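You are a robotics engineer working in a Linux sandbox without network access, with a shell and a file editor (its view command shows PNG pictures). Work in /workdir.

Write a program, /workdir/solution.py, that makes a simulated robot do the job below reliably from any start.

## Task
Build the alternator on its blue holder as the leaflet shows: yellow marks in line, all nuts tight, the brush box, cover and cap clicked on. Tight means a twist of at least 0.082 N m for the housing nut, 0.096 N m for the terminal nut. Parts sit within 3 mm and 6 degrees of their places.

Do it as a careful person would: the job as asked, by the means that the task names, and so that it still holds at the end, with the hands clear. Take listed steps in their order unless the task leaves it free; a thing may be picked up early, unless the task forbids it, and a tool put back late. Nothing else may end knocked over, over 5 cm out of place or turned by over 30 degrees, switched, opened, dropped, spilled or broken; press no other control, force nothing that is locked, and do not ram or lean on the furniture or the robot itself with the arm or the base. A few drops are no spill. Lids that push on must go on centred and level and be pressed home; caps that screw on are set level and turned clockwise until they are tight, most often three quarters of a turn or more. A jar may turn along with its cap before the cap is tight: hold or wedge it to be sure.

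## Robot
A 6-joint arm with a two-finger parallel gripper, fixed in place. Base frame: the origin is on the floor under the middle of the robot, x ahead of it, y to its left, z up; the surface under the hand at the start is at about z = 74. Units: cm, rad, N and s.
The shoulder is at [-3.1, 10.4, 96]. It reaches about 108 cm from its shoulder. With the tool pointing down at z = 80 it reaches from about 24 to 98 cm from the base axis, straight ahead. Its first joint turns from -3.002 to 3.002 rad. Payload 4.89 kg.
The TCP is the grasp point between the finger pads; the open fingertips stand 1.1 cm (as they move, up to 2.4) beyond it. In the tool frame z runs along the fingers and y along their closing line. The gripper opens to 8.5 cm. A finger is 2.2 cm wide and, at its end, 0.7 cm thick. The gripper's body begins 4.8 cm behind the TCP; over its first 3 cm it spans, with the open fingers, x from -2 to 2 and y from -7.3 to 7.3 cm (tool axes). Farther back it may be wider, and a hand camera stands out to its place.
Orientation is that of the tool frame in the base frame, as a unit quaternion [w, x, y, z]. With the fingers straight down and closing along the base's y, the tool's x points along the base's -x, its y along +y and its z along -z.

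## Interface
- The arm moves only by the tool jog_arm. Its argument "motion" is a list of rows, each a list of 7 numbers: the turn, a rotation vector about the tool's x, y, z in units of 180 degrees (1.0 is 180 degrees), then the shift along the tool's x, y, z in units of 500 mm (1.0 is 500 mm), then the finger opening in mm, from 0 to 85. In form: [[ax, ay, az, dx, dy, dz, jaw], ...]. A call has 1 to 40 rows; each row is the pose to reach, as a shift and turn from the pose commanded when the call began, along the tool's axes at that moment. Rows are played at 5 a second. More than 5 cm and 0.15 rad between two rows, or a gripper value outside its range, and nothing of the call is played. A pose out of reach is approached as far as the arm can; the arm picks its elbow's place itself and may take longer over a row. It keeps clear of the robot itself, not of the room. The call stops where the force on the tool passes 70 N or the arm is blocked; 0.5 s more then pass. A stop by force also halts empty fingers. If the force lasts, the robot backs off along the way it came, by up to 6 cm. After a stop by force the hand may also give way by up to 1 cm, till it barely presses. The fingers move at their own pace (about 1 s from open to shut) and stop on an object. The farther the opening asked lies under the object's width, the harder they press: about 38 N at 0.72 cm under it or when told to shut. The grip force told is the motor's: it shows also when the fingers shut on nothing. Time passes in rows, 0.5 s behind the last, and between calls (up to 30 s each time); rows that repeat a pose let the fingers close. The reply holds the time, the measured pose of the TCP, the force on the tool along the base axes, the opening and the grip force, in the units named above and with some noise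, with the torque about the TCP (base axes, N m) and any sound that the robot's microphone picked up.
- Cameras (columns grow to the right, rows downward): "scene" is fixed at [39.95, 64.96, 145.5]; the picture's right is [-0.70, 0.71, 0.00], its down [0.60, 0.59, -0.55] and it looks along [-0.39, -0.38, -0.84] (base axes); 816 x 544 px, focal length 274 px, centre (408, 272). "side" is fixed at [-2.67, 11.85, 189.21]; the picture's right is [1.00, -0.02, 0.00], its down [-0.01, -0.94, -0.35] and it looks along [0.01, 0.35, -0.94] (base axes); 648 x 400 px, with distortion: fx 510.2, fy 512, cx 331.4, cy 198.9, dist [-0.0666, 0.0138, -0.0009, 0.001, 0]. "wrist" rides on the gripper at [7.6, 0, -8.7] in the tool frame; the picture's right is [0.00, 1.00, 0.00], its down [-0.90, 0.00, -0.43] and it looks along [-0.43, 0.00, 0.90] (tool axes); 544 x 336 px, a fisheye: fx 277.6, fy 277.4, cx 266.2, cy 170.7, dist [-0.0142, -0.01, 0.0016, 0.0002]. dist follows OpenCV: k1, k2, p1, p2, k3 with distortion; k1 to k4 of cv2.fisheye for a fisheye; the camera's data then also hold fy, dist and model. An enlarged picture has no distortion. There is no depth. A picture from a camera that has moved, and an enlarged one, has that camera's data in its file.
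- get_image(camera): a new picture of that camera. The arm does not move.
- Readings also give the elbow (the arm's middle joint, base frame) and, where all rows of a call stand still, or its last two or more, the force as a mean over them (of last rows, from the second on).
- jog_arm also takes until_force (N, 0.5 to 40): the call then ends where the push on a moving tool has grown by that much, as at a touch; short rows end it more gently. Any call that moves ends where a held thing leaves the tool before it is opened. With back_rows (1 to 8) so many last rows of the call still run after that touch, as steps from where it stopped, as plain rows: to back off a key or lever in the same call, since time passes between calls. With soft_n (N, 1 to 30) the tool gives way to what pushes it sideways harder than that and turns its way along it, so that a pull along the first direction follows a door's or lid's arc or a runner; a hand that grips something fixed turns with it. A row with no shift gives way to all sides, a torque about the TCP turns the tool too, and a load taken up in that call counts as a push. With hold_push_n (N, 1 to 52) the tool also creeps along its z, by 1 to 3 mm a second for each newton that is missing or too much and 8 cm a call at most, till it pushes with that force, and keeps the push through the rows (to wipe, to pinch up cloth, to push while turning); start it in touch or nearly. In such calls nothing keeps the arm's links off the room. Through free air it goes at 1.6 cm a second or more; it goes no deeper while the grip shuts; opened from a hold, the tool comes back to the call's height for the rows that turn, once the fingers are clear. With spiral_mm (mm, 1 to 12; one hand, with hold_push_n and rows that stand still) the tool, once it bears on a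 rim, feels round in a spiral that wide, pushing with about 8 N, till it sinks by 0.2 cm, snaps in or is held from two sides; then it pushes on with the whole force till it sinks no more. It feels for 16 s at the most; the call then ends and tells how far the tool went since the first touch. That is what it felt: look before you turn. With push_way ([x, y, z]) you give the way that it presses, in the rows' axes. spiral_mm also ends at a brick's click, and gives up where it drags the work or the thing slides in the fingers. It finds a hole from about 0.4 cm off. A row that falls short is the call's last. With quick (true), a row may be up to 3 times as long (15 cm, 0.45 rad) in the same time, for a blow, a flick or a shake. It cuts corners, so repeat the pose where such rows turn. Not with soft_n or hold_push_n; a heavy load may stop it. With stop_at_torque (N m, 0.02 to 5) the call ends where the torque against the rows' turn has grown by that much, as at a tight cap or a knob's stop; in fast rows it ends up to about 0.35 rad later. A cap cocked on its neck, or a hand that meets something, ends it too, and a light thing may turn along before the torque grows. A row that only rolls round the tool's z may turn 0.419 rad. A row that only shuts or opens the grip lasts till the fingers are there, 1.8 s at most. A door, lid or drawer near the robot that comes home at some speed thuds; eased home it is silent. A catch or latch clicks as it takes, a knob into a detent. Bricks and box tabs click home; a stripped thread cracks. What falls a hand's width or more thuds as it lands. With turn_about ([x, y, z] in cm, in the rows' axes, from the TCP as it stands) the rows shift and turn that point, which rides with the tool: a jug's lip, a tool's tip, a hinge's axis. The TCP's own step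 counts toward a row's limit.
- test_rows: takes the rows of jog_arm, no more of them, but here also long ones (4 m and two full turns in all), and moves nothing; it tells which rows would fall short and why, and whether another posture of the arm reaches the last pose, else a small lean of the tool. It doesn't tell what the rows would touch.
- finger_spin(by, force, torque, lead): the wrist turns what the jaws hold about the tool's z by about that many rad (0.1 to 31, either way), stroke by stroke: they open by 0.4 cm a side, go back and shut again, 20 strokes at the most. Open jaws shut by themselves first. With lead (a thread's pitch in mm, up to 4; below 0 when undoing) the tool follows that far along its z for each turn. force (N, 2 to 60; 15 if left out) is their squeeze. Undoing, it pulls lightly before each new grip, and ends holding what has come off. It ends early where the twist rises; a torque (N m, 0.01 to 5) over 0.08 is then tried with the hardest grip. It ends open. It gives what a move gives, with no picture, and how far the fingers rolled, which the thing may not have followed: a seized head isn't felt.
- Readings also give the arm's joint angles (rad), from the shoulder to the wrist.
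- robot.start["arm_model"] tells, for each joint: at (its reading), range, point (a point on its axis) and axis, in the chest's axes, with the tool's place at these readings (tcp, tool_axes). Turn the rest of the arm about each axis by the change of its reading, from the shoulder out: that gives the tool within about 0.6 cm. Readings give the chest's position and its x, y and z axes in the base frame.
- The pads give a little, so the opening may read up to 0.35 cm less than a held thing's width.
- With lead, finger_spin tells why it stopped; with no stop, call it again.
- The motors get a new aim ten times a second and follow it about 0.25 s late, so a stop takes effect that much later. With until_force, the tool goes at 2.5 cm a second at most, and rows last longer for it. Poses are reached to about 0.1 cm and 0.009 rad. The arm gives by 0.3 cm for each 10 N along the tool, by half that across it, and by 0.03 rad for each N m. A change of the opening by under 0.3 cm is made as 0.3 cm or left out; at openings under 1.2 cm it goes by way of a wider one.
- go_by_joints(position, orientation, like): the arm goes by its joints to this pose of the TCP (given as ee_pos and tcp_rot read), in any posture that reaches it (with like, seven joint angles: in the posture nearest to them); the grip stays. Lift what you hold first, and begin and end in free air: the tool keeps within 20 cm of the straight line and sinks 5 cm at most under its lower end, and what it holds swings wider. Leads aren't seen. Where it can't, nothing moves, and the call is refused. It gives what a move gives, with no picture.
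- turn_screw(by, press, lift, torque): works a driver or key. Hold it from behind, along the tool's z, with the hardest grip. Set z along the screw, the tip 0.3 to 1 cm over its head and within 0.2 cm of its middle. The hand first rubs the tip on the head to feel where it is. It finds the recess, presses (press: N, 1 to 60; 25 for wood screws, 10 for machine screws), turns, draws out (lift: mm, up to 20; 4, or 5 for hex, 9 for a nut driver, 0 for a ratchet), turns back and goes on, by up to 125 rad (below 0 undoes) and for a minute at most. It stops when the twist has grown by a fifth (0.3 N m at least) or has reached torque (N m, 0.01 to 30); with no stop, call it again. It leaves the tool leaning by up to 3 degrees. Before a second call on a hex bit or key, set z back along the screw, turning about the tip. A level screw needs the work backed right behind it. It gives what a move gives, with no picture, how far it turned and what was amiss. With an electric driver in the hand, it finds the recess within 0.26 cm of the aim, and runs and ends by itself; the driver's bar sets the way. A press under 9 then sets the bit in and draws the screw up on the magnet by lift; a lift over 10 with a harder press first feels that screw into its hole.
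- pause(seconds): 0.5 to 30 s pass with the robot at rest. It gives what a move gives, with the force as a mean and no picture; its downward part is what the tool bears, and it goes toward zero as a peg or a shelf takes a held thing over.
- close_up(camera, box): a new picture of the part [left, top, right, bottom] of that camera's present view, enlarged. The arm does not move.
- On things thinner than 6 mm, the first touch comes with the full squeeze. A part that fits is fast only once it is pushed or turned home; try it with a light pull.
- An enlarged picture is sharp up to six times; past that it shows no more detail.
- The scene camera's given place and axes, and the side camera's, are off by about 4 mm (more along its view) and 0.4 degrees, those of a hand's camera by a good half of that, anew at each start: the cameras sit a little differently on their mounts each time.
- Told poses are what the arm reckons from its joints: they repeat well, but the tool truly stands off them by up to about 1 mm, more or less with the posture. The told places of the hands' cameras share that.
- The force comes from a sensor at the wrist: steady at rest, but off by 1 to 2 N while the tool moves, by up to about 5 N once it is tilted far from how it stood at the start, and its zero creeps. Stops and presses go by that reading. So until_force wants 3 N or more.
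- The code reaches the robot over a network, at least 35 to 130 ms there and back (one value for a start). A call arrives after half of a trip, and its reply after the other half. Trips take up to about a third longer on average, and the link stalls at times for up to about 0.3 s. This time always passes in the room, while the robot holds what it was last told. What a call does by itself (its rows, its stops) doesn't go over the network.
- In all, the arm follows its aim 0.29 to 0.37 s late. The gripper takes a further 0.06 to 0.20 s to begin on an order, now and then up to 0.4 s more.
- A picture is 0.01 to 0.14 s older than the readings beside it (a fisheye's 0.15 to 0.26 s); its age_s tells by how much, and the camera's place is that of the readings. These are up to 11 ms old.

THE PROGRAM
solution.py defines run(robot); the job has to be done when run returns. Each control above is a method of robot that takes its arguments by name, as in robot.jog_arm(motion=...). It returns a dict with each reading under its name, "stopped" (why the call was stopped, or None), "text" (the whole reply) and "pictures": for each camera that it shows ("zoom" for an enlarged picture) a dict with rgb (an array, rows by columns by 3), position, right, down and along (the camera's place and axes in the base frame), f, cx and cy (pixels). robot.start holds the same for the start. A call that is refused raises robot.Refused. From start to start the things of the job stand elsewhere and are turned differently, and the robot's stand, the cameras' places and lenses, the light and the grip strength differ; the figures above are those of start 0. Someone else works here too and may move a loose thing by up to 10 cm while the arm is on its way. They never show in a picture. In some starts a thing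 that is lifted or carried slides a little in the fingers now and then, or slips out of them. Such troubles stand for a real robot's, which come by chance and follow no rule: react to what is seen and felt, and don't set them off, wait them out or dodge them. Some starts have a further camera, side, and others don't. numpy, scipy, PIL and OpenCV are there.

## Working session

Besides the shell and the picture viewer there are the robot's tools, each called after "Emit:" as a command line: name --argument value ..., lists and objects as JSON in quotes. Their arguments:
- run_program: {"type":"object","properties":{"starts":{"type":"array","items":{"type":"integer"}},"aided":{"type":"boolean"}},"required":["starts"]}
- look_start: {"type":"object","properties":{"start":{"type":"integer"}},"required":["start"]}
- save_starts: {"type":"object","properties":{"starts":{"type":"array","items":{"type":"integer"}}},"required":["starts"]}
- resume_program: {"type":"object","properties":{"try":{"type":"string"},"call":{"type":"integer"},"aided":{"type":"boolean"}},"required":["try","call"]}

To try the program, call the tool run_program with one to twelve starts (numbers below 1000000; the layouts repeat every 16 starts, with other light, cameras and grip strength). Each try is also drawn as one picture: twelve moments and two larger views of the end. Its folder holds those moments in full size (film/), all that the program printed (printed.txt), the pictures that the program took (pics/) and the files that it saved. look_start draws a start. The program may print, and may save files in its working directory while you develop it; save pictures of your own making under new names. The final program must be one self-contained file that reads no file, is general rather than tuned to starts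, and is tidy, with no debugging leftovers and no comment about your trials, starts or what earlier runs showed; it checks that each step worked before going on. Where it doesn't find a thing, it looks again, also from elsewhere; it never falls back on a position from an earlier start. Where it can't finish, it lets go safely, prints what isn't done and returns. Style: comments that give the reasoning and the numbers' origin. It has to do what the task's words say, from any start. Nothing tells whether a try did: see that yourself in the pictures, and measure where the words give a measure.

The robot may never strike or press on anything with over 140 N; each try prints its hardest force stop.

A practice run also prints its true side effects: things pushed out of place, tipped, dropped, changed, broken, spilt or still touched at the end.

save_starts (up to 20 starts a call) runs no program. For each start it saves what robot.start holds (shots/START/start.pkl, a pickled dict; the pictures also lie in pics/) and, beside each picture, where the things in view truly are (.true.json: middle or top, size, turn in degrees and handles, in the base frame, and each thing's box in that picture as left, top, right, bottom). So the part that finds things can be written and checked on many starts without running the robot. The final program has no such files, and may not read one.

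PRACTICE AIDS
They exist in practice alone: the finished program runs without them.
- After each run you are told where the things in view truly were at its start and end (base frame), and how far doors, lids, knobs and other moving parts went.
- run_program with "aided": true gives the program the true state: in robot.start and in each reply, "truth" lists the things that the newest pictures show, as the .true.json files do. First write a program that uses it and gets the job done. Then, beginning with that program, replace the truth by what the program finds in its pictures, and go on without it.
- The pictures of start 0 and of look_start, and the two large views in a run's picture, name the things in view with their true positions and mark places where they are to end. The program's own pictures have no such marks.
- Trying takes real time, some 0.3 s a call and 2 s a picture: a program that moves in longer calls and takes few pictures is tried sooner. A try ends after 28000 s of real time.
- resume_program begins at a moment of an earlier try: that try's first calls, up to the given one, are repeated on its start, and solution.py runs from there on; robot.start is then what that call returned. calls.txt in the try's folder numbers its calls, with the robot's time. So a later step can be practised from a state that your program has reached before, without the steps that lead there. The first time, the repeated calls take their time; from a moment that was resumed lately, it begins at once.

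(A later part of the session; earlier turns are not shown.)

Emit:
run_program --starts '[128,129,130,131,132,133,134,135,136,137,138,139]'

```text
start 128: the program ran to its end; ended at 1375 s after 773 calls; force stops 0; side effects: none; picture: runs/048_start128/film.png
truly, at the start (base frame, cm): drive end housing middle [1.6, 38.5, 78.9], turned 67.0 degrees; large bearing middle [8.3, 68.2, 74.5], turned 77.0 degrees; wound stator middle [-17.7, 52.4, 76.2], turned 0.0 degrees; small rotor middle [-31.0, 52.9, 80.9], turned -44.0 degrees; small bearing middle [33.8, 35.9, 74.4], turned 52.0 degrees; bearing sleeve middle [-11.9, 36.3, 74.5], turned 49.0 degrees; slip ring housing middle [-37.2, 73.3, 79.0], turned -137.0 degrees; small rectifier middle [28.1, 54.9, 75.0], turned -149.0 degrees; blue regulator middle [15.6, 44.1, 75.0], turned 48.0 degrees; terminal bush middle [12.7, 58.7, 75.2], turned -32.0 degrees; housing nut middle [17.0, 33.1, 74.5], turned 56.0 degrees; housing nut middle [15.8, 50.9, 74.5], turned 43.0 degrees; housing nut middle [35.4, 74.1, 74.5], turned -45.0 degrees; housing nut middle [25.9, 47.2, 74.5], turned -178.0 degrees; brush box middle [37.9, 61.5, 75.0], turned -144.0 degrees; end cover middle [32.4, 83.1, 76.3], turned 171.0 degrees
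truly, at the end (base frame, cm): drive end housing middle [2.8, 56.7, 82.5], turned 0.0 degrees; large bearing middle [2.6, 56.7, 78.6], turned 75.0 degrees; wound stator middle [2.6, 56.7, 81.8], turned -16.0 degrees; small rotor middle [2.6, 56.7, 81.9], turned -71.0 degrees; small bearing middle [2.6, 56.7, 85.0], turned 105.0 degrees; bearing sleeve middle [2.6, 56.7, 85.0], turned 35.0 degrees; slip ring housing middle [2.6, 56.8, 87.5], turned 0.0 degrees; small rectifier middle [2.6, 58.0, 87.1], turned 0.0 degrees; blue regulator middle [2.5, 53.2, 87.1], turned 0.0 degrees; terminal bush middle [5.9, 55.4, 89.2], turned -33.0 degrees; housing nut middle [-1.8, 61.0, 86.6], turned 121.0 degrees; housing nut middle [6.9, 61.0, 86.6], turned 146.0 degrees; housing nut middle [7.4, 52.9, 86.6], turned -22.0 degrees; housing nut middle [-2.3, 52.9, 86.6], turned -35.0 degrees; brush box middle [2.6, 56.1, 88.2], turned 0.0 degrees; end cover middle [2.6, 56.8, 88.4], turned 0.0 degrees
Done: drive end housing.
Trying again: the fingers did not get the large bearing.
Trying again: the large bearing is not where it was.
Done: large bearing.
Done: stator.
Done: rotor.
Done: small bearing.
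Done: sleeve.
Done: slip ring housing.
Done: housing nut.
Done: regulator.
Done: rectifier.
Done: brush box.
Done: cover.
Done: bush.
Done: terminal nut.
Done: cap.
The alternator is built.

start 129: the program ran to its end; ended at 1419 s after 767 calls; force stops 0; side effects: none; picture: runs/048_start129/film.png
truly, at the start (base frame, cm): drive end housing middle [26.1, 37.8, 78.9], turned -61.0 degrees; large bearing middle [77.8, 34.5, 74.5], turned 165.0 degrees; wound stator middle [26.2, 65.4, 76.2], turned -69.0 degrees; small rotor middle [41.7, 55.2, 80.9], turned -100.0 degrees; small bearing middle [46.7, 13.6, 74.4], turned 80.0 degrees; bearing sleeve middle [35.5, 44.7, 74.5], turned 162.0 degrees; slip ring housing middle [2.7, 60.9, 79.0], turned -108.0 degrees; small rectifier middle [65.0, 36.6, 75.0], turned 162.0 degrees; blue regulator middle [52.9, 57.1, 75.0], turned -38.0 degrees; terminal bush middle [60.9, 19.6, 75.2], turned -132.0 degrees; housing nut middle [60.1, 25.6, 74.5], turned 150.0 degrees; housing nut middle [89.8, 18.7, 74.5], turned -126.0 degrees; housing nut middle [33.8, 29.0, 74.5], turned 71.0 degrees; housing nut middle [66.9, 26.5, 74.5], turned -65.0 degrees; brush box middle [46.8, 33.3, 75.0], turned 112.0 degrees; end cover middle [75.9, 17.7, 76.3], turned 38.0 degrees
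truly, at the end (base frame, cm): drive end housing middle [49.2, 45.2, 82.5], turned -45.0 degrees; large bearing middle [49.0, 45.4, 78.6], turned -130.0 degrees; wound stator middle [49.0, 45.4, 81.8], turned -98.0 degrees; small rotor middle [49.0, 45.4, 81.9], turned -87.0 degrees; small bearing middle [49.0, 45.4, 85.0], turned 140.0 degrees; bearing sleeve middle [49.0, 45.4, 85.0], turned 157.0 degrees; slip ring housing middle [49.0, 45.4, 87.5], turned -45.0 degrees; small rectifier middle [49.9, 46.3, 87.1], turned -45.0 degrees; blue regulator middle [46.4, 42.9, 87.1], turned -45.0 degrees; terminal bush middle [50.4, 42.1, 89.2], turned -110.0 degrees; housing nut middle [55.1, 45.4, 86.6], turned 40.0 degrees; housing nut middle [49.7, 39.3, 86.6], turned -7.0 degrees; housing nut middle [49.0, 51.5, 86.6], turned 82.0 degrees; housing nut middle [42.9, 46.1, 86.6], turned 92.0 degrees; brush box middle [48.5, 44.9, 88.2], turned -44.0 degrees; end cover middle [49.0, 45.4, 88.4], turned -45.0 degrees
Done: drive end housing.
Trying again: the part slipped out of the fingers.
Done: large bearing.
Done: stator.
Done: rotor.
Done: small bearing.
Done: sleeve.
Done: slip ring housing.
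Done: housing nut.
Done: regulator.
Done: rectifier.
Done: brush box.
Done: cover.
Done: bush.
Done: terminal nut.
Done: cap.
The alternator is built.

start 130: the program ran to its end; ended at 1536 s after 865 calls; force stops 0; side effects: none; picture: runs/048_start130/film.png
truly, at the start (base frame, cm): drive end housing middle [59.1, 10.2, 78.9], turned -90.0 degrees; large bearing middle [40.2, -21.8, 74.5], turned -29.0 degrees; wound stator middle [40.2, 26.9, 76.2], turned 24.0 degrees; small rotor middle [35.2, 8.5, 80.9], turned -75.0 degrees; small bearing middle [39.8, -55.0, 74.4], turned -4.0 degrees; bearing sleeve middle [43.7, -49.7, 74.5], turned -14.0 degrees; slip ring housing middle [65.0, 29.8, 79.0], turned -23.0 degrees; small rectifier middle [47.5, -10.3, 75.0], turned 33.0 degrees; blue regulator middle [54.6, -32.5, 75.0], turned 150.0 degrees; terminal bush middle [61.6, -47.3, 75.2], turned -161.0 degrees; housing nut middle [58.2, -42.2, 74.5], turned -150.0 degrees; housing nut middle [49.2, -18.4, 74.5], turned -175.0 degrees; housing nut middle [50.1, -37.3, 74.5], turned -168.0 degrees; brush box middle [46.0, -28.4, 75.0], turned 123.0 degrees; end cover middle [78.6, -41.2, 76.3], turned -96.0 degrees; terminal nut middle [73.2, -57.1, 74.4], turned 129.0 degrees
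truly, at the end (base frame, cm): drive end housing middle [61.7, -12.8, 82.5], turned -90.0 degrees; large bearing middle [61.7, -12.5, 78.6], turned 17.0 degrees; wound stator middle [61.7, -12.6, 81.8], turned 10.0 degrees; small rotor middle [61.7, -12.5, 81.9], turned -89.0 degrees; small bearing middle [61.7, -12.5, 85.0], turned 40.0 degrees; bearing sleeve middle [61.7, -12.5, 85.0], turned 32.0 degrees; slip ring housing middle [61.7, -12.5, 87.5], turned -90.0 degrees; small rectifier middle [63.0, -12.5, 87.1], turned -90.0 degrees; blue regulator middle [58.1, -12.6, 87.1], turned 90.0 degrees; terminal bush middle [60.4, -15.9, 89.2], turned -139.0 degrees; housing nut middle [57.9, -17.4, 86.6], turned -178.0 degrees; housing nut middle [66.0, -16.9, 86.6], turned -156.0 degrees; housing nut middle [57.9, -7.7, 86.6], turned 36.0 degrees; brush box middle [61.0, -12.5, 88.2], turned -91.0 degrees; end cover middle [61.7, -12.5, 88.4], turned -90.0 degrees; terminal nut middle [60.4, -15.9, 90.9], turned -51.0 degrees
Done: drive end housing.
Done: large bearing.
Trying again: the fingers did not get the stator.
Trying again: the stator is not where it was.
Done: stator.
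Done: rotor.
Done: small bearing.
Done: sleeve.
Done: slip ring housing.
Done: housing nut.
Done: regulator.
Done: rectifier.
Done: brush box.
Done: cover.
Done: bush.
Done: terminal nut.
Done: cap.
The alternator is built.

start 131: the program ran to its end; ended at 1546 s after 888 calls; force stops 0; side effects: none; picture: runs/048_start131/film.png
truly, at the start (base frame, cm): drive end housing middle [41.0, 7.2, 78.9], turned -125.0 degrees; large bearing middle [58.8, 15.8, 74.5], turned 174.0 degrees; wound stator middle [42.8, 42.3, 76.2], turned 11.0 degrees; small rotor middle [69.2, 11.8, 81.2], turned -123.0 degrees; small bearing middle [73.4, -32.1, 74.4], turned 82.0 degrees; bearing sleeve middle [71.3, 2.2, 74.5], turned 101.0 degrees; slip ring housing middle [59.5, 34.9, 79.0], turned 64.0 degrees; small rectifier middle [67.5, -24.1, 75.0], turned -11.0 degrees; blue regulator middle [53.5, -35.2, 75.0], turned -155.0 degrees; terminal bush middle [54.5, -26.8, 75.2], turned -178.0 degrees; housing nut middle [35.2, -35.4, 74.5], turned -178.0 degrees; housing nut middle [71.3, -5.0, 74.5], turned 150.0 degrees; housing nut middle [63.7, -15.7, 74.5], turned -74.0 degrees; housing nut middle [43.3, -31.9, 74.5], turned 28.0 degrees; brush box middle [60.8, -35.1, 75.0], turned 156.0 degrees; end cover middle [75.3, -44.2, 76.3], turned -15.0 degrees
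truly, at the end (base frame, cm): drive end housing middle [61.6, -2.8, 82.5], turned -90.0 degrees; large bearing middle [61.6, -2.4, 78.6], turned 143.0 degrees; wound stator middle [61.6, -2.5, 81.8], turned -9.0 degrees; small rotor middle [61.7, -2.4, 81.9], turned -136.0 degrees; small bearing middle [61.7, -2.5, 85.0], turned 97.0 degrees; bearing sleeve middle [61.7, -2.5, 85.0], turned 124.0 degrees; slip ring housing middle [61.7, -2.5, 87.5], turned -90.0 degrees; small rectifier middle [62.9, -2.5, 87.1], turned -90.0 degrees; blue regulator middle [58.1, -2.4, 87.1], turned -90.0 degrees; terminal bush middle [60.3, -5.8, 89.2], turned -156.0 degrees; housing nut middle [57.9, -7.3, 86.6], turned -1.0 degrees; housing nut middle [57.9, 2.4, 86.6], turned -70.0 degrees; housing nut middle [66.0, -6.8, 86.6], turned -91.0 degrees; housing nut middle [66.0, 1.9, 86.6], turned -34.0 degrees; brush box middle [61.0, -2.5, 88.2], turned -91.0 degrees; end cover middle [61.7, -2.5, 88.4], turned -90.0 degrees
Done: drive end housing.
Done: large bearing.
Trying again: the part slipped out of the fingers.
Done: stator.
Done: rotor.
Done: small bearing.
Done: sleeve.
Done: slip ring housing.
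Trying again: the part slipped out of the fingers.
Done: housing nut.
Done: regulator.
Done: rectifier.
Done: brush box.
Done: cover.
Done: bush.
Done: terminal nut.
Done: cap.
The alternator is built.

start 132: the program ran to its end; ended at 546 s after 319 calls; force stops 0; side effects: none; picture: runs/048_start132/film.png
truly, at the start (base frame, cm): drive end housing middle [26.3, 56.8, 78.9], turned -110.0 degrees; large bearing middle [35.9, 30.0, 74.5], turned 34.0 degrees; wound stator middle [8.5, 66.7, 76.2], turned 21.0 degrees; small rotor middle [43.3, 39.0, 80.9], turned 39.0 degrees; small bearing middle [34.1, 48.3, 74.4], turned 125.0 degrees; bearing sleeve middle [28.0, 40.4, 74.5], turned 32.0 degrees; slip ring housing middle [34.9, 86.1, 79.0], turned 154.0 degrees; small rectifier middle [64.6, 39.7, 75.0], turned -37.0 degrees; blue regulator middle [41.9, 21.6, 75.0], turned 125.0 degrees; terminal bush middle [33.4, 34.5, 75.2], turned 37.0 degrees; housing nut middle [72.1, 23.1, 74.5], turned 40.0 degrees; housing nut middle [50.7, 58.2, 74.5], turned 101.0 degrees; housing nut middle [51.7, 27.4, 74.5], turned 124.0 degrees; housing nut middle [58.9, 31.9, 74.5], turned 165.0 degrees; brush box middle [56.7, 14.4, 75.0], turned -92.0 degrees; end cover middle [82.9, 33.9, 76.3], turned -21.0 degrees
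truly, at the end (base frame, cm): drive end housing middle [26.3, 56.8, 78.9], turned -110.0 degrees; large bearing middle [35.9, 30.0, 74.5], turned 34.0 degrees; wound stator middle [8.5, 66.7, 76.2], turned 21.0 degrees; small rotor middle [27.8, 36.0, 80.9], turned 37.0 degrees; small bearing middle [16.8, 41.9, 74.4], turned 142.0 degrees; bearing sleeve middle [28.0, 40.4, 74.5], turned 32.0 degrees; slip ring housing middle [34.9, 86.1, 79.0], turned 154.0 degrees; small rectifier middle [64.6, 39.7, 75.0], turned -37.0 degrees; blue regulator middle [41.9, 21.6, 75.0], turned 125.0 degrees; terminal bush middle [29.6, 33.7, 75.2], turned 36.0 degrees; housing nut middle [72.1, 23.1, 74.5], turned 40.0 degrees; housing nut middle [50.7, 58.2, 74.5], turned 101.0 degrees; housing nut middle [51.7, 27.4, 74.5], turned 124.0 degrees; housing nut middle [58.9, 31.9, 74.5], turned 165.0 degrees; brush box middle [56.7, 14.4, 75.0], turned -92.0 degrees; end cover middle [82.9, 33.9, 76.3], turned -21.0 degrees
Trying again: the rotor is not where it was.
Trying again: the fingers cannot get at what seems to be the sleeve.
Trying again: the sleeve is not where it was.
Trying again: the fingers cannot get at what seems to be the sleeve.
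Trying again: the sleeve is not where it was.
Trying again: the sleeve is not where it was.
Trying again: the fingers cannot get at what seems to be the sleeve.
Trying again: the fingers did not get the sleeve.
Trying again: the fingers cannot get at what seems to be the sleeve.
Trying again: the sleeve is not where it was.
Stopped, as the sleeve would not go in.  Not done: slip ring housing, drive end housing, cover, stator, rectifier, rotor, regulator, bush, brush box, large bearing, sleeve, small bearing, housing nut, housing nut, housing nut, housing nut, cap, terminal nut.

start 133: the program ran to its end; ended at 1492 s after 855 calls; force stops 0; side effects: none; picture: runs/048_start133/film.png
truly, at the start (base frame, cm): drive end housing middle [25.7, 49.1, 78.9], turned -112.0 degrees; large bearing middle [40.1, 43.5, 74.5], turned 120.0 degrees; wound stator middle [16.0, 65.5, 76.2], turned -136.0 degrees; small rotor middle [33.1, 66.3, 80.9], turned -34.0 degrees; small bearing middle [49.9, 35.7, 74.4], turned -69.0 degrees; bearing sleeve middle [46.4, 69.3, 74.5], turned -126.0 degrees; slip ring housing middle [23.9, 91.6, 79.0], turned 107.0 degrees; small rectifier middle [58.7, 44.7, 75.0], turned -36.0 degrees; blue regulator middle [64.4, 26.0, 75.0], turned 162.0 degrees; terminal bush middle [76.2, 52.8, 75.2], turned -62.0 degrees; housing nut middle [52.0, 40.7, 74.5], turned -141.0 degrees; housing nut middle [64.9, 50.7, 74.5], turned -14.0 degrees; housing nut middle [53.7, 31.3, 74.5], turned -29.0 degrees; housing nut middle [62.8, 54.3, 74.5], turned -51.0 degrees; brush box middle [42.1, 28.4, 75.0], turned 137.0 degrees; end cover middle [85.2, 48.2, 76.3], turned -36.0 degrees
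truly, at the end (base frame, cm): drive end housing middle [45.6, 55.8, 82.5], turned -45.0 degrees; large bearing middle [45.4, 56.0, 78.6], turned 120.0 degrees; wound stator middle [45.4, 56.0, 81.8], turned -152.0 degrees; small rotor middle [45.4, 56.0, 81.9], turned -37.0 degrees; small bearing middle [45.4, 56.0, 85.0], turned -53.0 degrees; bearing sleeve middle [45.4, 56.0, 85.0], turned -126.0 degrees; slip ring housing middle [45.4, 56.0, 87.5], turned -45.0 degrees; small rectifier middle [46.3, 57.0, 87.1], turned -45.0 degrees; blue regulator middle [42.9, 53.5, 87.0], turned 135.0 degrees; terminal bush middle [46.8, 52.7, 89.2], turned -84.0 degrees; housing nut middle [51.5, 56.0, 86.6], turned 114.0 degrees; housing nut middle [39.2, 56.7, 86.6], turned 89.0 degrees; housing nut middle [45.4, 62.1, 86.6], turned 14.0 degrees; housing nut middle [46.1, 49.9, 86.6], turned -72.0 degrees; brush box middle [44.9, 55.5, 88.2], turned -46.0 degrees; end cover middle [45.4, 56.0, 88.4], turned -45.0 degrees
Done: drive end housing.
Done: large bearing.
Done: stator.
Done: rotor.
Done: small bearing.
Done: sleeve.
Done: slip ring housing.
Done: housing nut.
Done: regulator.
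Done: rectifier.
Done: brush box.
Done: cover.
Done: bush.
Done: terminal nut.
Done: cap.
The alternator is built.

start 134: the program ran to its end; ended at 1499 s after 869 calls; force stops 0; side effects: none; picture: runs/048_start134/film.png
truly, at the start (base frame, cm): drive end housing middle [20.9, 56.2, 78.9], turned 122.0 degrees; large bearing middle [60.4, 30.1, 74.5], turned -85.0 degrees; wound stator middle [12.6, 77.4, 76.2], turned 174.0 degrees; small rotor middle [47.7, 63.5, 80.9], turned -44.0 degrees; small bearing middle [74.3, 27.9, 74.4], turned 131.0 degrees; bearing sleeve middle [58.1, 13.1, 74.5], turned 154.0 degrees; slip ring housing middle [38.1, 88.4, 79.0], turned 87.0 degrees; small rectifier middle [67.6, 43.3, 75.0], turned 53.0 degrees; blue regulator middle [49.6, 26.8, 75.0], turned -50.0 degrees; terminal bush middle [64.2, 23.6, 75.2], turned 141.0 degrees; housing nut middle [39.6, 32.8, 74.5], turned -46.0 degrees; housing nut middle [59.7, 57.3, 74.5], turned 1.0 degrees; housing nut middle [33.9, 32.9, 74.5], turned -127.0 degrees; housing nut middle [35.6, 51.2, 74.5], turned -53.0 degrees; brush box middle [38.8, 43.4, 75.0], turned -85.0 degrees; end cover middle [85.9, 29.9, 76.3], turned 129.0 degrees
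truly, at the end (base frame, cm): drive end housing middle [49.1, 52.3, 82.5], turned -45.0 degrees; large bearing middle [48.9, 52.4, 78.6], turned -66.0 degrees; wound stator middle [48.9, 52.4, 81.8], turned 129.0 degrees; small rotor middle [49.0, 52.4, 81.9], turned -60.0 degrees; small bearing middle [48.9, 52.4, 85.0], turned 161.0 degrees; bearing sleeve middle [49.0, 52.5, 85.0], turned -175.0 degrees; slip ring housing middle [49.0, 52.5, 87.5], turned -45.0 degrees; small rectifier middle [49.8, 53.4, 87.1], turned -45.0 degrees; blue regulator middle [46.3, 50.0, 87.1], turned -45.0 degrees; terminal bush middle [50.4, 49.2, 89.2], turned 179.0 degrees; housing nut middle [48.9, 58.6, 86.6], turned 23.0 degrees; housing nut middle [55.1, 52.5, 86.6], turned 123.0 degrees; housing nut middle [49.7, 46.4, 86.6], turned -13.0 degrees; housing nut middle [42.8, 53.2, 86.6], turned 165.0 degrees; brush box middle [48.5, 52.0, 88.2], turned -46.0 degrees; end cover middle [49.0, 52.5, 88.4], turned -45.0 degrees
Done: drive end housing.
Done: large bearing.
Done: stator.
Done: rotor.
Done: small bearing.
Done: sleeve.
Done: slip ring housing.
Done: housing nut.
Done: regulator.
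Done: rectifier.
Done: brush box.
Done: cover.
Done: bush.
Done: terminal nut.
Done: cap.
The alternator is built.

start 135: the program ran to its end; ended at 1445 s after 800 calls; force stops 0; side effects: none; picture: runs/048_start135/film.png
truly, at the start (base frame, cm): drive end housing middle [39.9, 41.2, 78.9], turned -139.0 degrees; large bearing middle [59.9, 30.3, 74.5], turned -156.0 degrees; wound stator middle [30.5, 73.7, 76.2], turned -25.0 degrees; small rotor middle [57.7, 53.3, 80.9], turned -96.0 degrees; small bearing middle [70.0, 22.7, 74.4], turned -44.0 degrees; bearing sleeve middle [77.0, 24.9, 74.5], turned 55.0 degrees; slip ring housing middle [34.9, 58.1, 79.0], turned -38.0 degrees; small rectifier middle [72.3, 38.5, 75.0], turned 153.0 degrees; blue regulator middle [84.4, 24.6, 75.0], turned -38.0 degrees; terminal bush middle [61.6, 9.0, 75.2], turned 177.0 degrees; housing nut middle [80.7, 28.2, 74.5], turned 114.0 degrees; housing nut middle [48.0, 23.5, 74.5], turned -12.0 degrees; housing nut middle [65.1, 18.9, 74.5], turned -165.0 degrees; housing nut middle [69.2, 49.6, 74.5], turned 50.0 degrees; brush box middle [62.7, 0.5, 75.0], turned 81.0 degrees; end cover middle [95.5, 31.0, 76.3], turned 64.0 degrees
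truly, at the end (base frame, cm): drive end housing middle [56.2, 45.2, 82.5], turned -45.0 degrees; large bearing middle [56.0, 45.4, 78.6], turned -143.0 degrees; wound stator middle [56.0, 45.4, 81.8], turned -53.0 degrees; small rotor middle [56.0, 45.4, 81.9], turned -85.0 degrees; small bearing middle [56.0, 45.4, 85.0], turned -15.0 degrees; bearing sleeve middle [56.0, 45.4, 85.0], turned 91.0 degrees; slip ring housing middle [56.0, 45.4, 87.5], turned -45.0 degrees; small rectifier middle [56.9, 46.3, 87.1], turned -45.0 degrees; blue regulator middle [53.4, 42.9, 87.0], turned -45.0 degrees; terminal bush middle [57.4, 42.1, 89.2], turned -145.0 degrees; housing nut middle [49.9, 46.1, 86.6], turned -44.0 degrees; housing nut middle [56.0, 51.5, 86.6], turned 6.0 degrees; housing nut middle [56.7, 39.3, 86.6], turned 165.0 degrees; housing nut middle [62.1, 45.3, 86.6], turned 88.0 degrees; brush box middle [55.5, 44.9, 88.2], turned -44.0 degrees; end cover middle [56.0, 45.4, 88.4], turned -45.0 degrees
Done: drive end housing.
Done: large bearing.
Done: stator.
Done: rotor.
Done: small bearing.
Done: sleeve.
Done: slip ring housing.
Done: housing nut.
Done: regulator.
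Done: rectifier.
Done: brush box.
Done: cover.
Done: bush.
Done: terminal nut.
Done: cap.
The alternator is built.

start 136: the program ran to its end; ended at 1475 s after 837 calls; force stops 0; side effects: none; picture: runs/048_start136/film.png
truly, at the start (base frame, cm): drive end housing middle [42.8, 14.5, 78.9], turned -118.0 degrees; large bearing middle [51.6, -39.1, 74.5], turned 8.0 degrees; wound stator middle [56.5, 33.2, 76.2], turned -67.0 degrees; small rotor middle [51.1, -3.3, 80.9], turned 19.0 degrees; small bearing middle [50.4, -50.5, 74.4], turned 145.0 degrees; bearing sleeve middle [55.8, -31.9, 74.5], turned 100.0 degrees; slip ring housing middle [65.6, 16.4, 79.0], turned -91.0 degrees; small rectifier middle [64.2, -31.8, 75.0], turned 96.0 degrees; blue regulator middle [50.3, -29.0, 75.0], turned -46.0 degrees; terminal bush middle [38.2, -49.7, 75.2], turned 71.0 degrees; housing nut middle [53.9, -23.5, 74.5], turned 9.0 degrees; housing nut middle [75.7, -37.6, 74.5], turned 12.0 degrees; housing nut middle [57.2, -44.5, 74.5], turned -9.0 degrees; housing nut middle [46.7, -13.7, 74.5], turned 145.0 degrees; brush box middle [42.8, -47.7, 75.0], turned 6.0 degrees; end cover middle [81.7, -47.6, 76.3], turned -28.0 degrees
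truly, at the end (base frame, cm): drive end housing middle [61.7, -12.8, 82.5], turned -90.0 degrees; large bearing middle [61.6, -12.5, 78.6], turned 38.0 degrees; wound stator middle [61.7, -12.5, 81.8], turned -112.0 degrees; small rotor middle [61.6, -12.5, 81.9], turned 14.0 degrees; small bearing middle [61.7, -12.5, 85.0], turned 175.0 degrees; bearing sleeve middle [61.7, -12.5, 85.0], turned 115.0 degrees; slip ring housing middle [61.7, -12.5, 87.5], turned -90.0 degrees; small rectifier middle [63.0, -12.5, 87.1], turned -90.0 degrees; blue regulator middle [58.2, -12.5, 87.1], turned -90.0 degrees; terminal bush middle [60.3, -15.8, 89.2], turned 108.0 degrees; housing nut middle [66.0, -16.9, 86.6], turned 158.0 degrees; housing nut middle [57.9, -7.7, 86.6], turned 84.0 degrees; housing nut middle [57.9, -17.3, 86.6], turned -57.0 degrees; housing nut middle [66.0, -8.2, 86.6], turned 9.0 degrees; brush box middle [61.0, -12.5, 88.2], turned -89.0 degrees; end cover middle [61.7, -12.5, 88.4], turned -91.0 degrees
Done: drive end housing.
Done: large bearing.
Done: stator.
Done: rotor.
Done: small bearing.
Done: sleeve.
Done: slip ring housing.
Done: housing nut.
Done: regulator.
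Done: rectifier.
Done: brush box.
Trying again: the cover's hole is not centred on the terminal stud.
Done: cover.
Done: bush.
Done: terminal nut.
Done: cap.
The alternator is built.

start 137: the program ran to its end; ended at 1425 s after 801 calls; force stops 0; side effects: none; picture: runs/048_start137/film.png
truly, at the start (base frame, cm): drive end housing middle [45.9, 14.4, 78.9], turned 10.0 degrees; large bearing middle [48.0, -2.9, 74.5], turned 64.0 degrees; wound stator middle [42.8, 46.4, 76.2], turned -58.0 degrees; small rotor middle [69.2, 4.9, 80.9], turned -163.0 degrees; small bearing middle [31.6, -17.8, 74.4], turned -130.0 degrees; bearing sleeve middle [54.2, -7.4, 74.5], turned 102.0 degrees; slip ring housing middle [76.7, 43.6, 79.0], turned -45.0 degrees; small rectifier middle [70.3, -13.0, 75.0], turned -90.0 degrees; blue regulator middle [50.6, -27.5, 75.0], turned 14.0 degrees; terminal bush middle [67.6, -39.9, 75.2], turned 99.0 degrees; housing nut middle [33.4, 2.8, 74.5], turned 141.0 degrees; housing nut middle [61.1, -14.5, 74.5], turned 51.0 degrees; housing nut middle [43.6, -10.6, 74.5], turned 40.0 degrees; housing nut middle [60.1, -34.4, 74.5], turned -129.0 degrees; brush box middle [51.0, 3.3, 75.0], turned -158.0 degrees; end cover middle [79.1, -31.0, 76.3], turned 44.0 degrees
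truly, at the end (base frame, cm): drive end housing middle [61.7, 7.2, 82.5], turned -90.0 degrees; large bearing middle [61.7, 7.5, 78.6], turned 81.0 degrees; wound stator middle [61.7, 7.5, 81.8], turned -103.0 degrees; small rotor middle [61.7, 7.5, 81.9], turned -166.0 degrees; small bearing middle [61.7, 7.5, 85.0], turned -70.0 degrees; bearing sleeve middle [61.7, 7.5, 85.0], turned 116.0 degrees; slip ring housing middle [61.8, 7.5, 87.5], turned -90.0 degrees; small rectifier middle [63.0, 7.5, 87.1], turned -90.0 degrees; blue regulator middle [58.2, 7.5, 87.1], turned 90.0 degrees; terminal bush middle [60.4, 4.2, 89.2], turned 80.0 degrees; housing nut middle [66.1, 11.8, 86.6], turned -82.0 degrees; housing nut middle [66.0, 3.1, 86.6], turned 123.0 degrees; housing nut middle [58.0, 12.4, 86.6], turned 177.0 degrees; housing nut middle [57.9, 2.7, 86.6], turned -170.0 degrees; brush box middle [61.1, 7.5, 88.2], turned -91.0 degrees; end cover middle [61.8, 7.5, 88.4], turned -90.0 degrees
Done: drive end housing.
Done: large bearing.
Done: stator.
Done: rotor.
Done: small bearing.
Done: sleeve.
Done: slip ring housing.
Done: housing nut.
Done: regulator.
Done: rectifier.
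Done: brush box.
Done: cover.
Done: bush.
Done: terminal nut.
Done: cap.
The alternator is built.

start 138: the program ran to its end; ended at 1537 s after 880 calls; force stops 0; side effects: none; picture: runs/048_start138/film.png
truly, at the start (base frame, cm): drive end housing middle [17.7, 46.8, 78.9], turned 28.0 degrees; large bearing middle [54.5, 35.7, 74.5], turned 78.0 degrees; wound stator middle [5.2, 65.5, 76.2], turned 3.0 degrees; small rotor middle [49.2, 58.7, 80.9], turned 70.0 degrees; small bearing middle [35.6, 61.1, 74.4], turned 170.0 degrees; bearing sleeve middle [37.9, 37.8, 74.5], turned -36.0 degrees; slip ring housing middle [27.8, 81.3, 79.0], turned 116.0 degrees; small rectifier middle [65.1, 42.3, 75.0], turned 136.0 degrees; blue regulator middle [29.8, 35.7, 75.0], turned -171.0 degrees; terminal bush middle [85.7, 28.3, 75.2], turned -107.0 degrees; housing nut middle [72.0, 35.0, 74.5], turned 52.0 degrees; housing nut middle [73.7, 38.3, 74.5], turned -11.0 degrees; housing nut middle [60.0, 20.5, 74.5], turned -167.0 degrees; housing nut middle [49.4, 21.6, 74.5], turned 59.0 degrees; brush box middle [62.0, 27.5, 75.0], turned -132.0 degrees; end cover middle [56.5, 2.0, 76.3], turned -126.0 degrees
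truly, at the end (base frame, cm): drive end housing middle [45.6, 48.7, 82.5], turned -45.0 degrees; large bearing middle [45.4, 48.9, 78.6], turned 110.0 degrees; wound stator middle [45.4, 48.9, 81.8], turned -42.0 degrees; small rotor middle [45.4, 48.9, 81.9], turned 53.0 degrees; small bearing middle [45.4, 48.9, 85.0], turned 171.0 degrees; bearing sleeve middle [45.4, 48.9, 85.0], turned -38.0 degrees; slip ring housing middle [45.4, 48.9, 87.5], turned -45.0 degrees; small rectifier middle [46.3, 49.9, 87.1], turned -45.0 degrees; blue regulator middle [42.9, 46.4, 87.1], turned 135.0 degrees; terminal bush middle [75.5, 34.2, 74.9], turned -83.0 degrees; housing nut middle [46.1, 42.8, 86.6], turned 53.0 degrees; housing nut middle [39.3, 49.6, 86.6], turned 93.0 degrees; housing nut middle [45.4, 55.0, 86.6], turned -100.0 degrees; brush box middle [44.9, 48.5, 88.2], turned -46.0 degrees; end cover middle [45.4, 48.9, 88.4], turned -45.0 degrees; terminal nut middle [32.0, 44.2, 74.4], turned 146.0 degrees
Done: drive end housing.
Done: large bearing.
Done: stator.
Done: rotor.
Done: small bearing.
Done: sleeve.
Done: slip ring housing.
Done: housing nut.
Done: regulator.
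Done: rectifier.
Done: brush box.
Trying again: the part slipped out of the fingers.
Done: cover.
Trying again: the part slipped out of the fingers.
Trying again: the fingers cannot get at what seems to be the bush.
Trying again: the fingers cannot get at what seems to be the bush.
Trying again: the fingers cannot get at what seems to be the bush.
Trying again: the fingers cannot get at what seems to be the bush.
Trying again: the fingers cannot get at what seems to be the bush.
Trying again: the fingers did not get the bush.
Trying again: the fingers cannot get at what seems to be the bush.
Trying again: the fingers did not get the bush.
Stopped, as the bush would not go in.  Not done: bush, cap, terminal nut.

start 139: the program ran to its end; ended at 1489 s after 848 calls; force stops 0; side effects: none; picture: runs/048_start139/film.png
truly, at the start (base frame, cm): drive end housing middle [52.3, 11.9, 78.9], turned 83.0 degrees; large bearing middle [52.2, -1.3, 74.5], turned -14.0 degrees; wound stator middle [47.7, 33.3, 76.2], turned 15.0 degrees; small rotor middle [65.8, 15.4, 80.9], turned 8.0 degrees; small bearing middle [49.7, -50.5, 74.4], turned 56.0 degrees; bearing sleeve middle [38.7, -3.8, 74.5], turned -116.0 degrees; slip ring housing middle [70.2, 29.4, 79.0], turned 160.0 degrees; small rectifier middle [70.3, -31.6, 75.0], turned 8.0 degrees; blue regulator middle [53.4, -19.8, 75.0], turned 71.0 degrees; terminal bush middle [49.3, -37.6, 75.2], turned 81.0 degrees; housing nut middle [62.6, -36.9, 74.5], turned 175.0 degrees; housing nut middle [54.9, -25.8, 74.5], turned -110.0 degrees; housing nut middle [43.2, -11.3, 74.5], turned 102.0 degrees; housing nut middle [49.9, -12.5, 74.5], turned -111.0 degrees; brush box middle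 [62.7, -48.7, 75.0], turned -72.0 degrees; end cover middle [78.2, -44.7, 76.3], turned -125.0 degrees
truly, at the end (base frame, cm): drive end housing middle [61.7, -7.7, 82.5], turned -90.0 degrees; large bearing middle [61.7, -7.4, 78.6], turned 16.0 degrees; wound stator middle [61.7, -7.4, 81.8], turned -30.0 degrees; small rotor middle [61.7, -7.4, 81.9], turned -7.0 degrees; small bearing middle [61.7, -7.5, 85.0], turned 131.0 degrees; bearing sleeve middle [61.7, -7.4, 85.0], turned -85.0 degrees; slip ring housing middle [61.7, -7.4, 87.5], turned -90.0 degrees; small rectifier middle [63.0, -7.4, 87.1], turned -90.0 degrees; blue regulator middle [58.1, -7.5, 87.1], turned 90.0 degrees; terminal bush middle [60.4, -10.7, 89.2], turned 101.0 degrees; housing nut middle [57.9, -12.3, 86.6], turned -176.0 degrees; housing nut middle [66.0, -11.8, 86.6], turned -25.0 degrees; brush box middle [61.0, -7.4, 88.2], turned -89.0 degrees; end cover middle [61.7, -7.4, 88.4], turned -90.0 degrees; terminal nut middle [60.4, -10.8, 90.9], turned 19.0 degrees; terminal cap middle [60.4, -10.8, 92.3], turned 69.0 degrees
Done: drive end housing.
Trying again: the fingers did not get the large bearing.
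Trying again: the large bearing is not where it was.
Done: large bearing.
Done: stator.
Done: rotor.
Done: small bearing.
Done: sleeve.
Done: slip ring housing.
Done: housing nut.
Done: regulator.
Done: rectifier.
Done: brush box.
Done: cover.
Done: bush.
Done: terminal nut.
Done: cap.
The alternator is built.
```

```bash
cd /workdir; cat dev/pl.py dev/ps.py; ls runs/048_start132 runs/048_start132/pics | head -20; wc -l runs/048_start132/calls.txt; sed -n 1,3p runs/048_start132/calls.txt | cut -c1-200
```

```text
import sys, json, glob, re, numpy as np
# list close-ups of a run with call number, time, camera place
d = sys.argv[1]; lo, hi = int(sys.argv[2]), int(sys.argv[3])
calls = [l.split() for l in open(f"runs/{d}/calls.txt") if l[0].isdigit()]
cu = [(int(c[0]), c[1]) for c in calls if c[3] == "close_up"]
pics = sorted(int(re.search(r"(\d+)_zoom", f).group(1)) for f in glob.glob(f"runs/{d}/pics/*_zoom.json"))
assert len(cu) == len(pics), (len(cu), len(pics))
print("; ".join(f"{c}/{p} {np.round(json.load(open(f'runs/{d}/pics/{p:03d}_zoom.json'))['position']).astype(int).tolist()}".replace(", ", ",") for (c, t), p in zip(cu, pics) if lo <= c <= hi))
import sys, cv2, numpy as np
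# ps.py dir cols size n1 n2 ...
d, cols, size = sys.argv[1], int(sys.argv[2]), int(sys.argv[3])
ims = []
for n in sys.argv[4:]:
    im = cv2.imread(f"runs/{d}/pics/{int(n):03d}_zoom.png")[::-1, ::-1]
    s = size / max(im.shape[:2]); im = cv2.resize(im, None, fx=s, fy=s, interpolation=cv2.INTER_AREA)
    c = np.zeros((size, size, 3), np.uint8); c[:im.shape[0], :im.shape[1]] = im[:size, :size]
    cv2.putText(c, n, (4, 16), 0, 0.55, (0, 255, 255), 1); ims.append(c)
while len(ims) % cols: ims.append(np.zeros_like(ims[0]))
cv2.imwrite("tmp/s.png", np.vstack([np.hstack(ims[k:k + cols]) for k in range(0, len(ims), cols)]))
runs/048_start132:
calls.txt
film
film.png
pics
printed.txt
solution.py

runs/048_start132/pics:
000_scene.json
000_scene.png
000_side.json
000_side.png
000_wrist.json
000_wrist.png
002_zoom.json
002_zoom.png
005_zoom.json
005_zoom.png
006_zoom.json
319 runs/048_start132/calls.txt
1 4.3 s jog_arm
2 4.4 s close_up
3 8.4 s jog_arm
```

View /workdir/runs/048_start132/film.png

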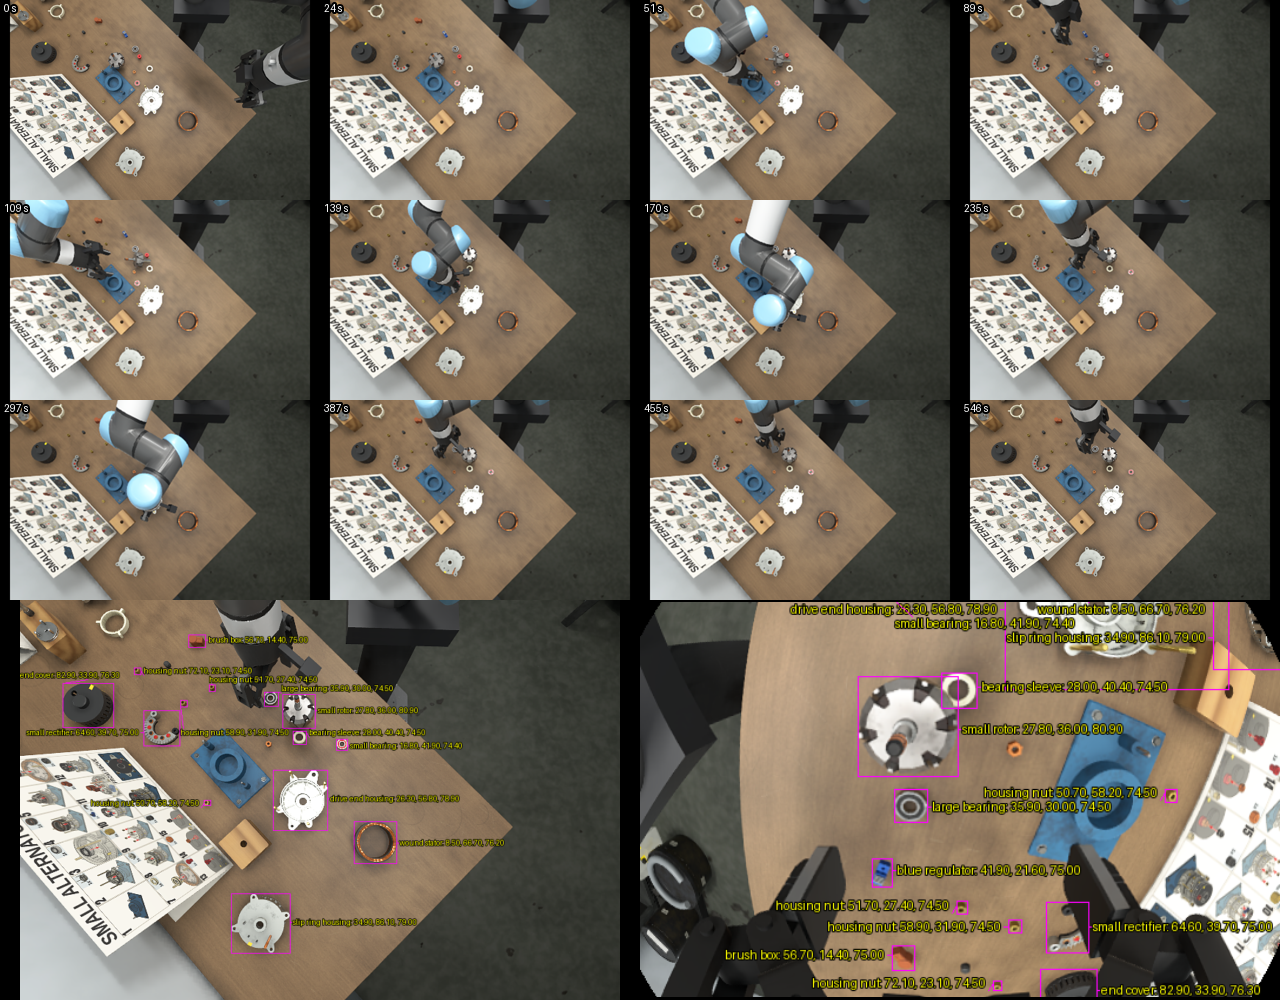

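View /workdir/runs/048_start138/film.png

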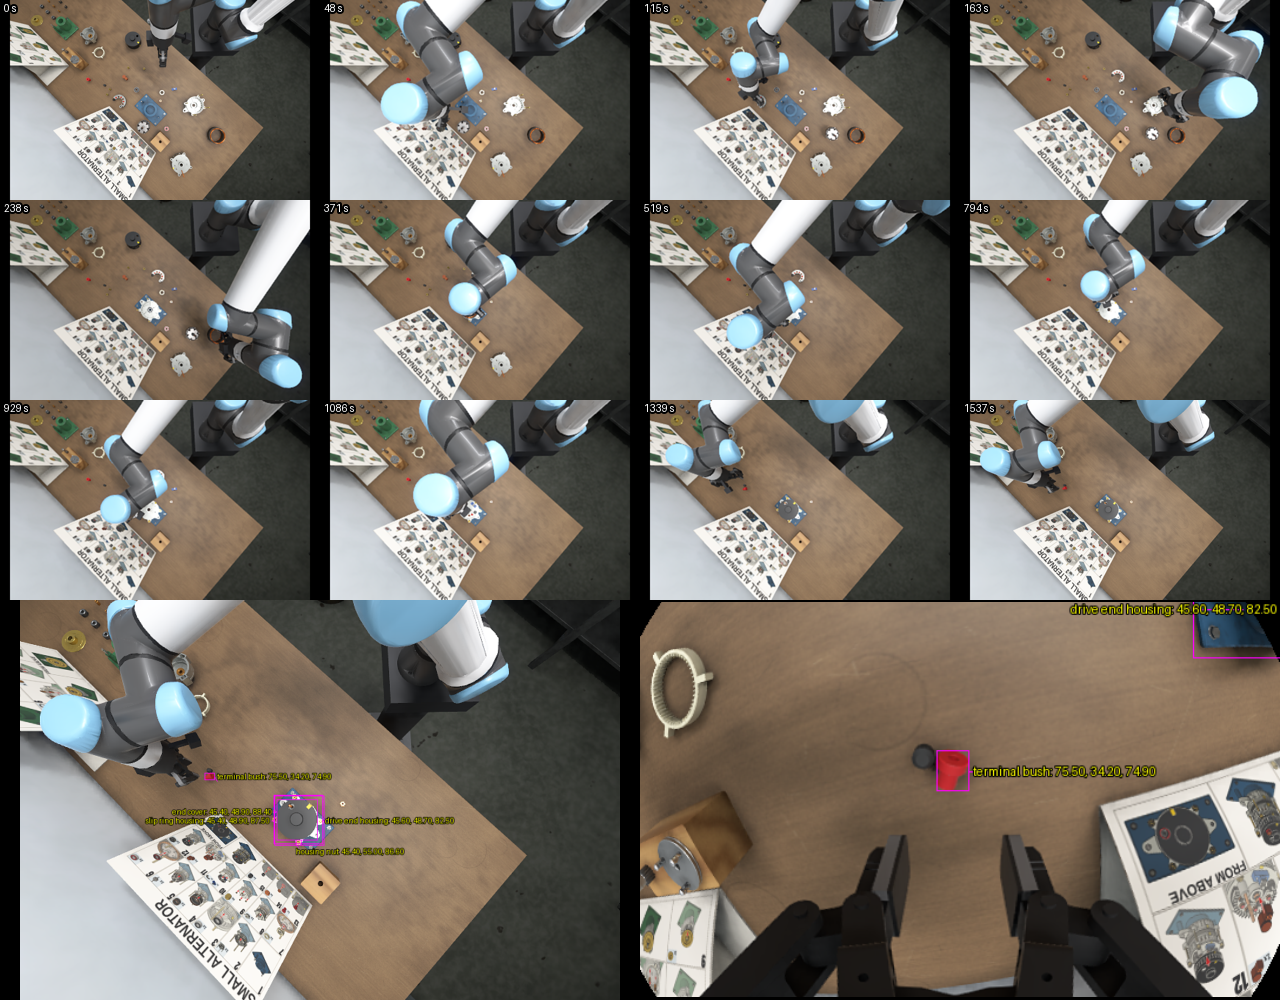

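```bash
cd /workdir && python3 dev/pl.py 048_start138 700 880 | cut -c1-3000
```

```text
702/758 [77,38,91]; 708/764 [73,39,93]; 711/767 [76,30,93]; 714/771 [76,30,91]; 717/774 [73,39,91]; 720/777 [73,36,90]; 723/780 [77,38,91]; 726/783 [73,36,90]; 729/786 [77,38,91]; 735/792 [73,39,93]; 738/795 [76,30,93]; 741/798 [76,30,91]; 744/801 [73,39,90]; 747/804 [73,36,90]; 750/807 [77,38,91]; 753/810 [73,36,90]; 756/813 [77,38,91]; 762/820 [73,39,93]; 765/823 [76,30,93]; 768/826 [76,30,91]; 771/829 [73,39,91]; 774/832 [73,36,90]; 777/835 [77,38,91]; 780/838 [73,36,90]; 783/841 [77,38,91]; 789/847 [73,39,93]; 792/850 [76,30,93]; 795/853 [76,30,91]; 798/856 [73,39,91]; 801/859 [73,36,90]; 804/862 [77,38,91]; 807/866 [73,36,90]; 810/869 [77,38,91]; 816/875 [73,39,93]; 819/878 [76,30,93]; 822/881 [76,30,90]; 825/884 [73,39,90]; 836/895 [74,39,93]; 839/898 [77,30,93]; 842/901 [76,30,91]; 845/904 [73,39,90]; 848/908 [73,36,90]; 851/911 [77,38,91]; 854/914 [73,36,90]; 857/917 [77,38,91]; 863/923 [73,39,93]; 866/926 [76,30,93]; 869/929 [76,30,90]; 872/932 [73,39,90]
```

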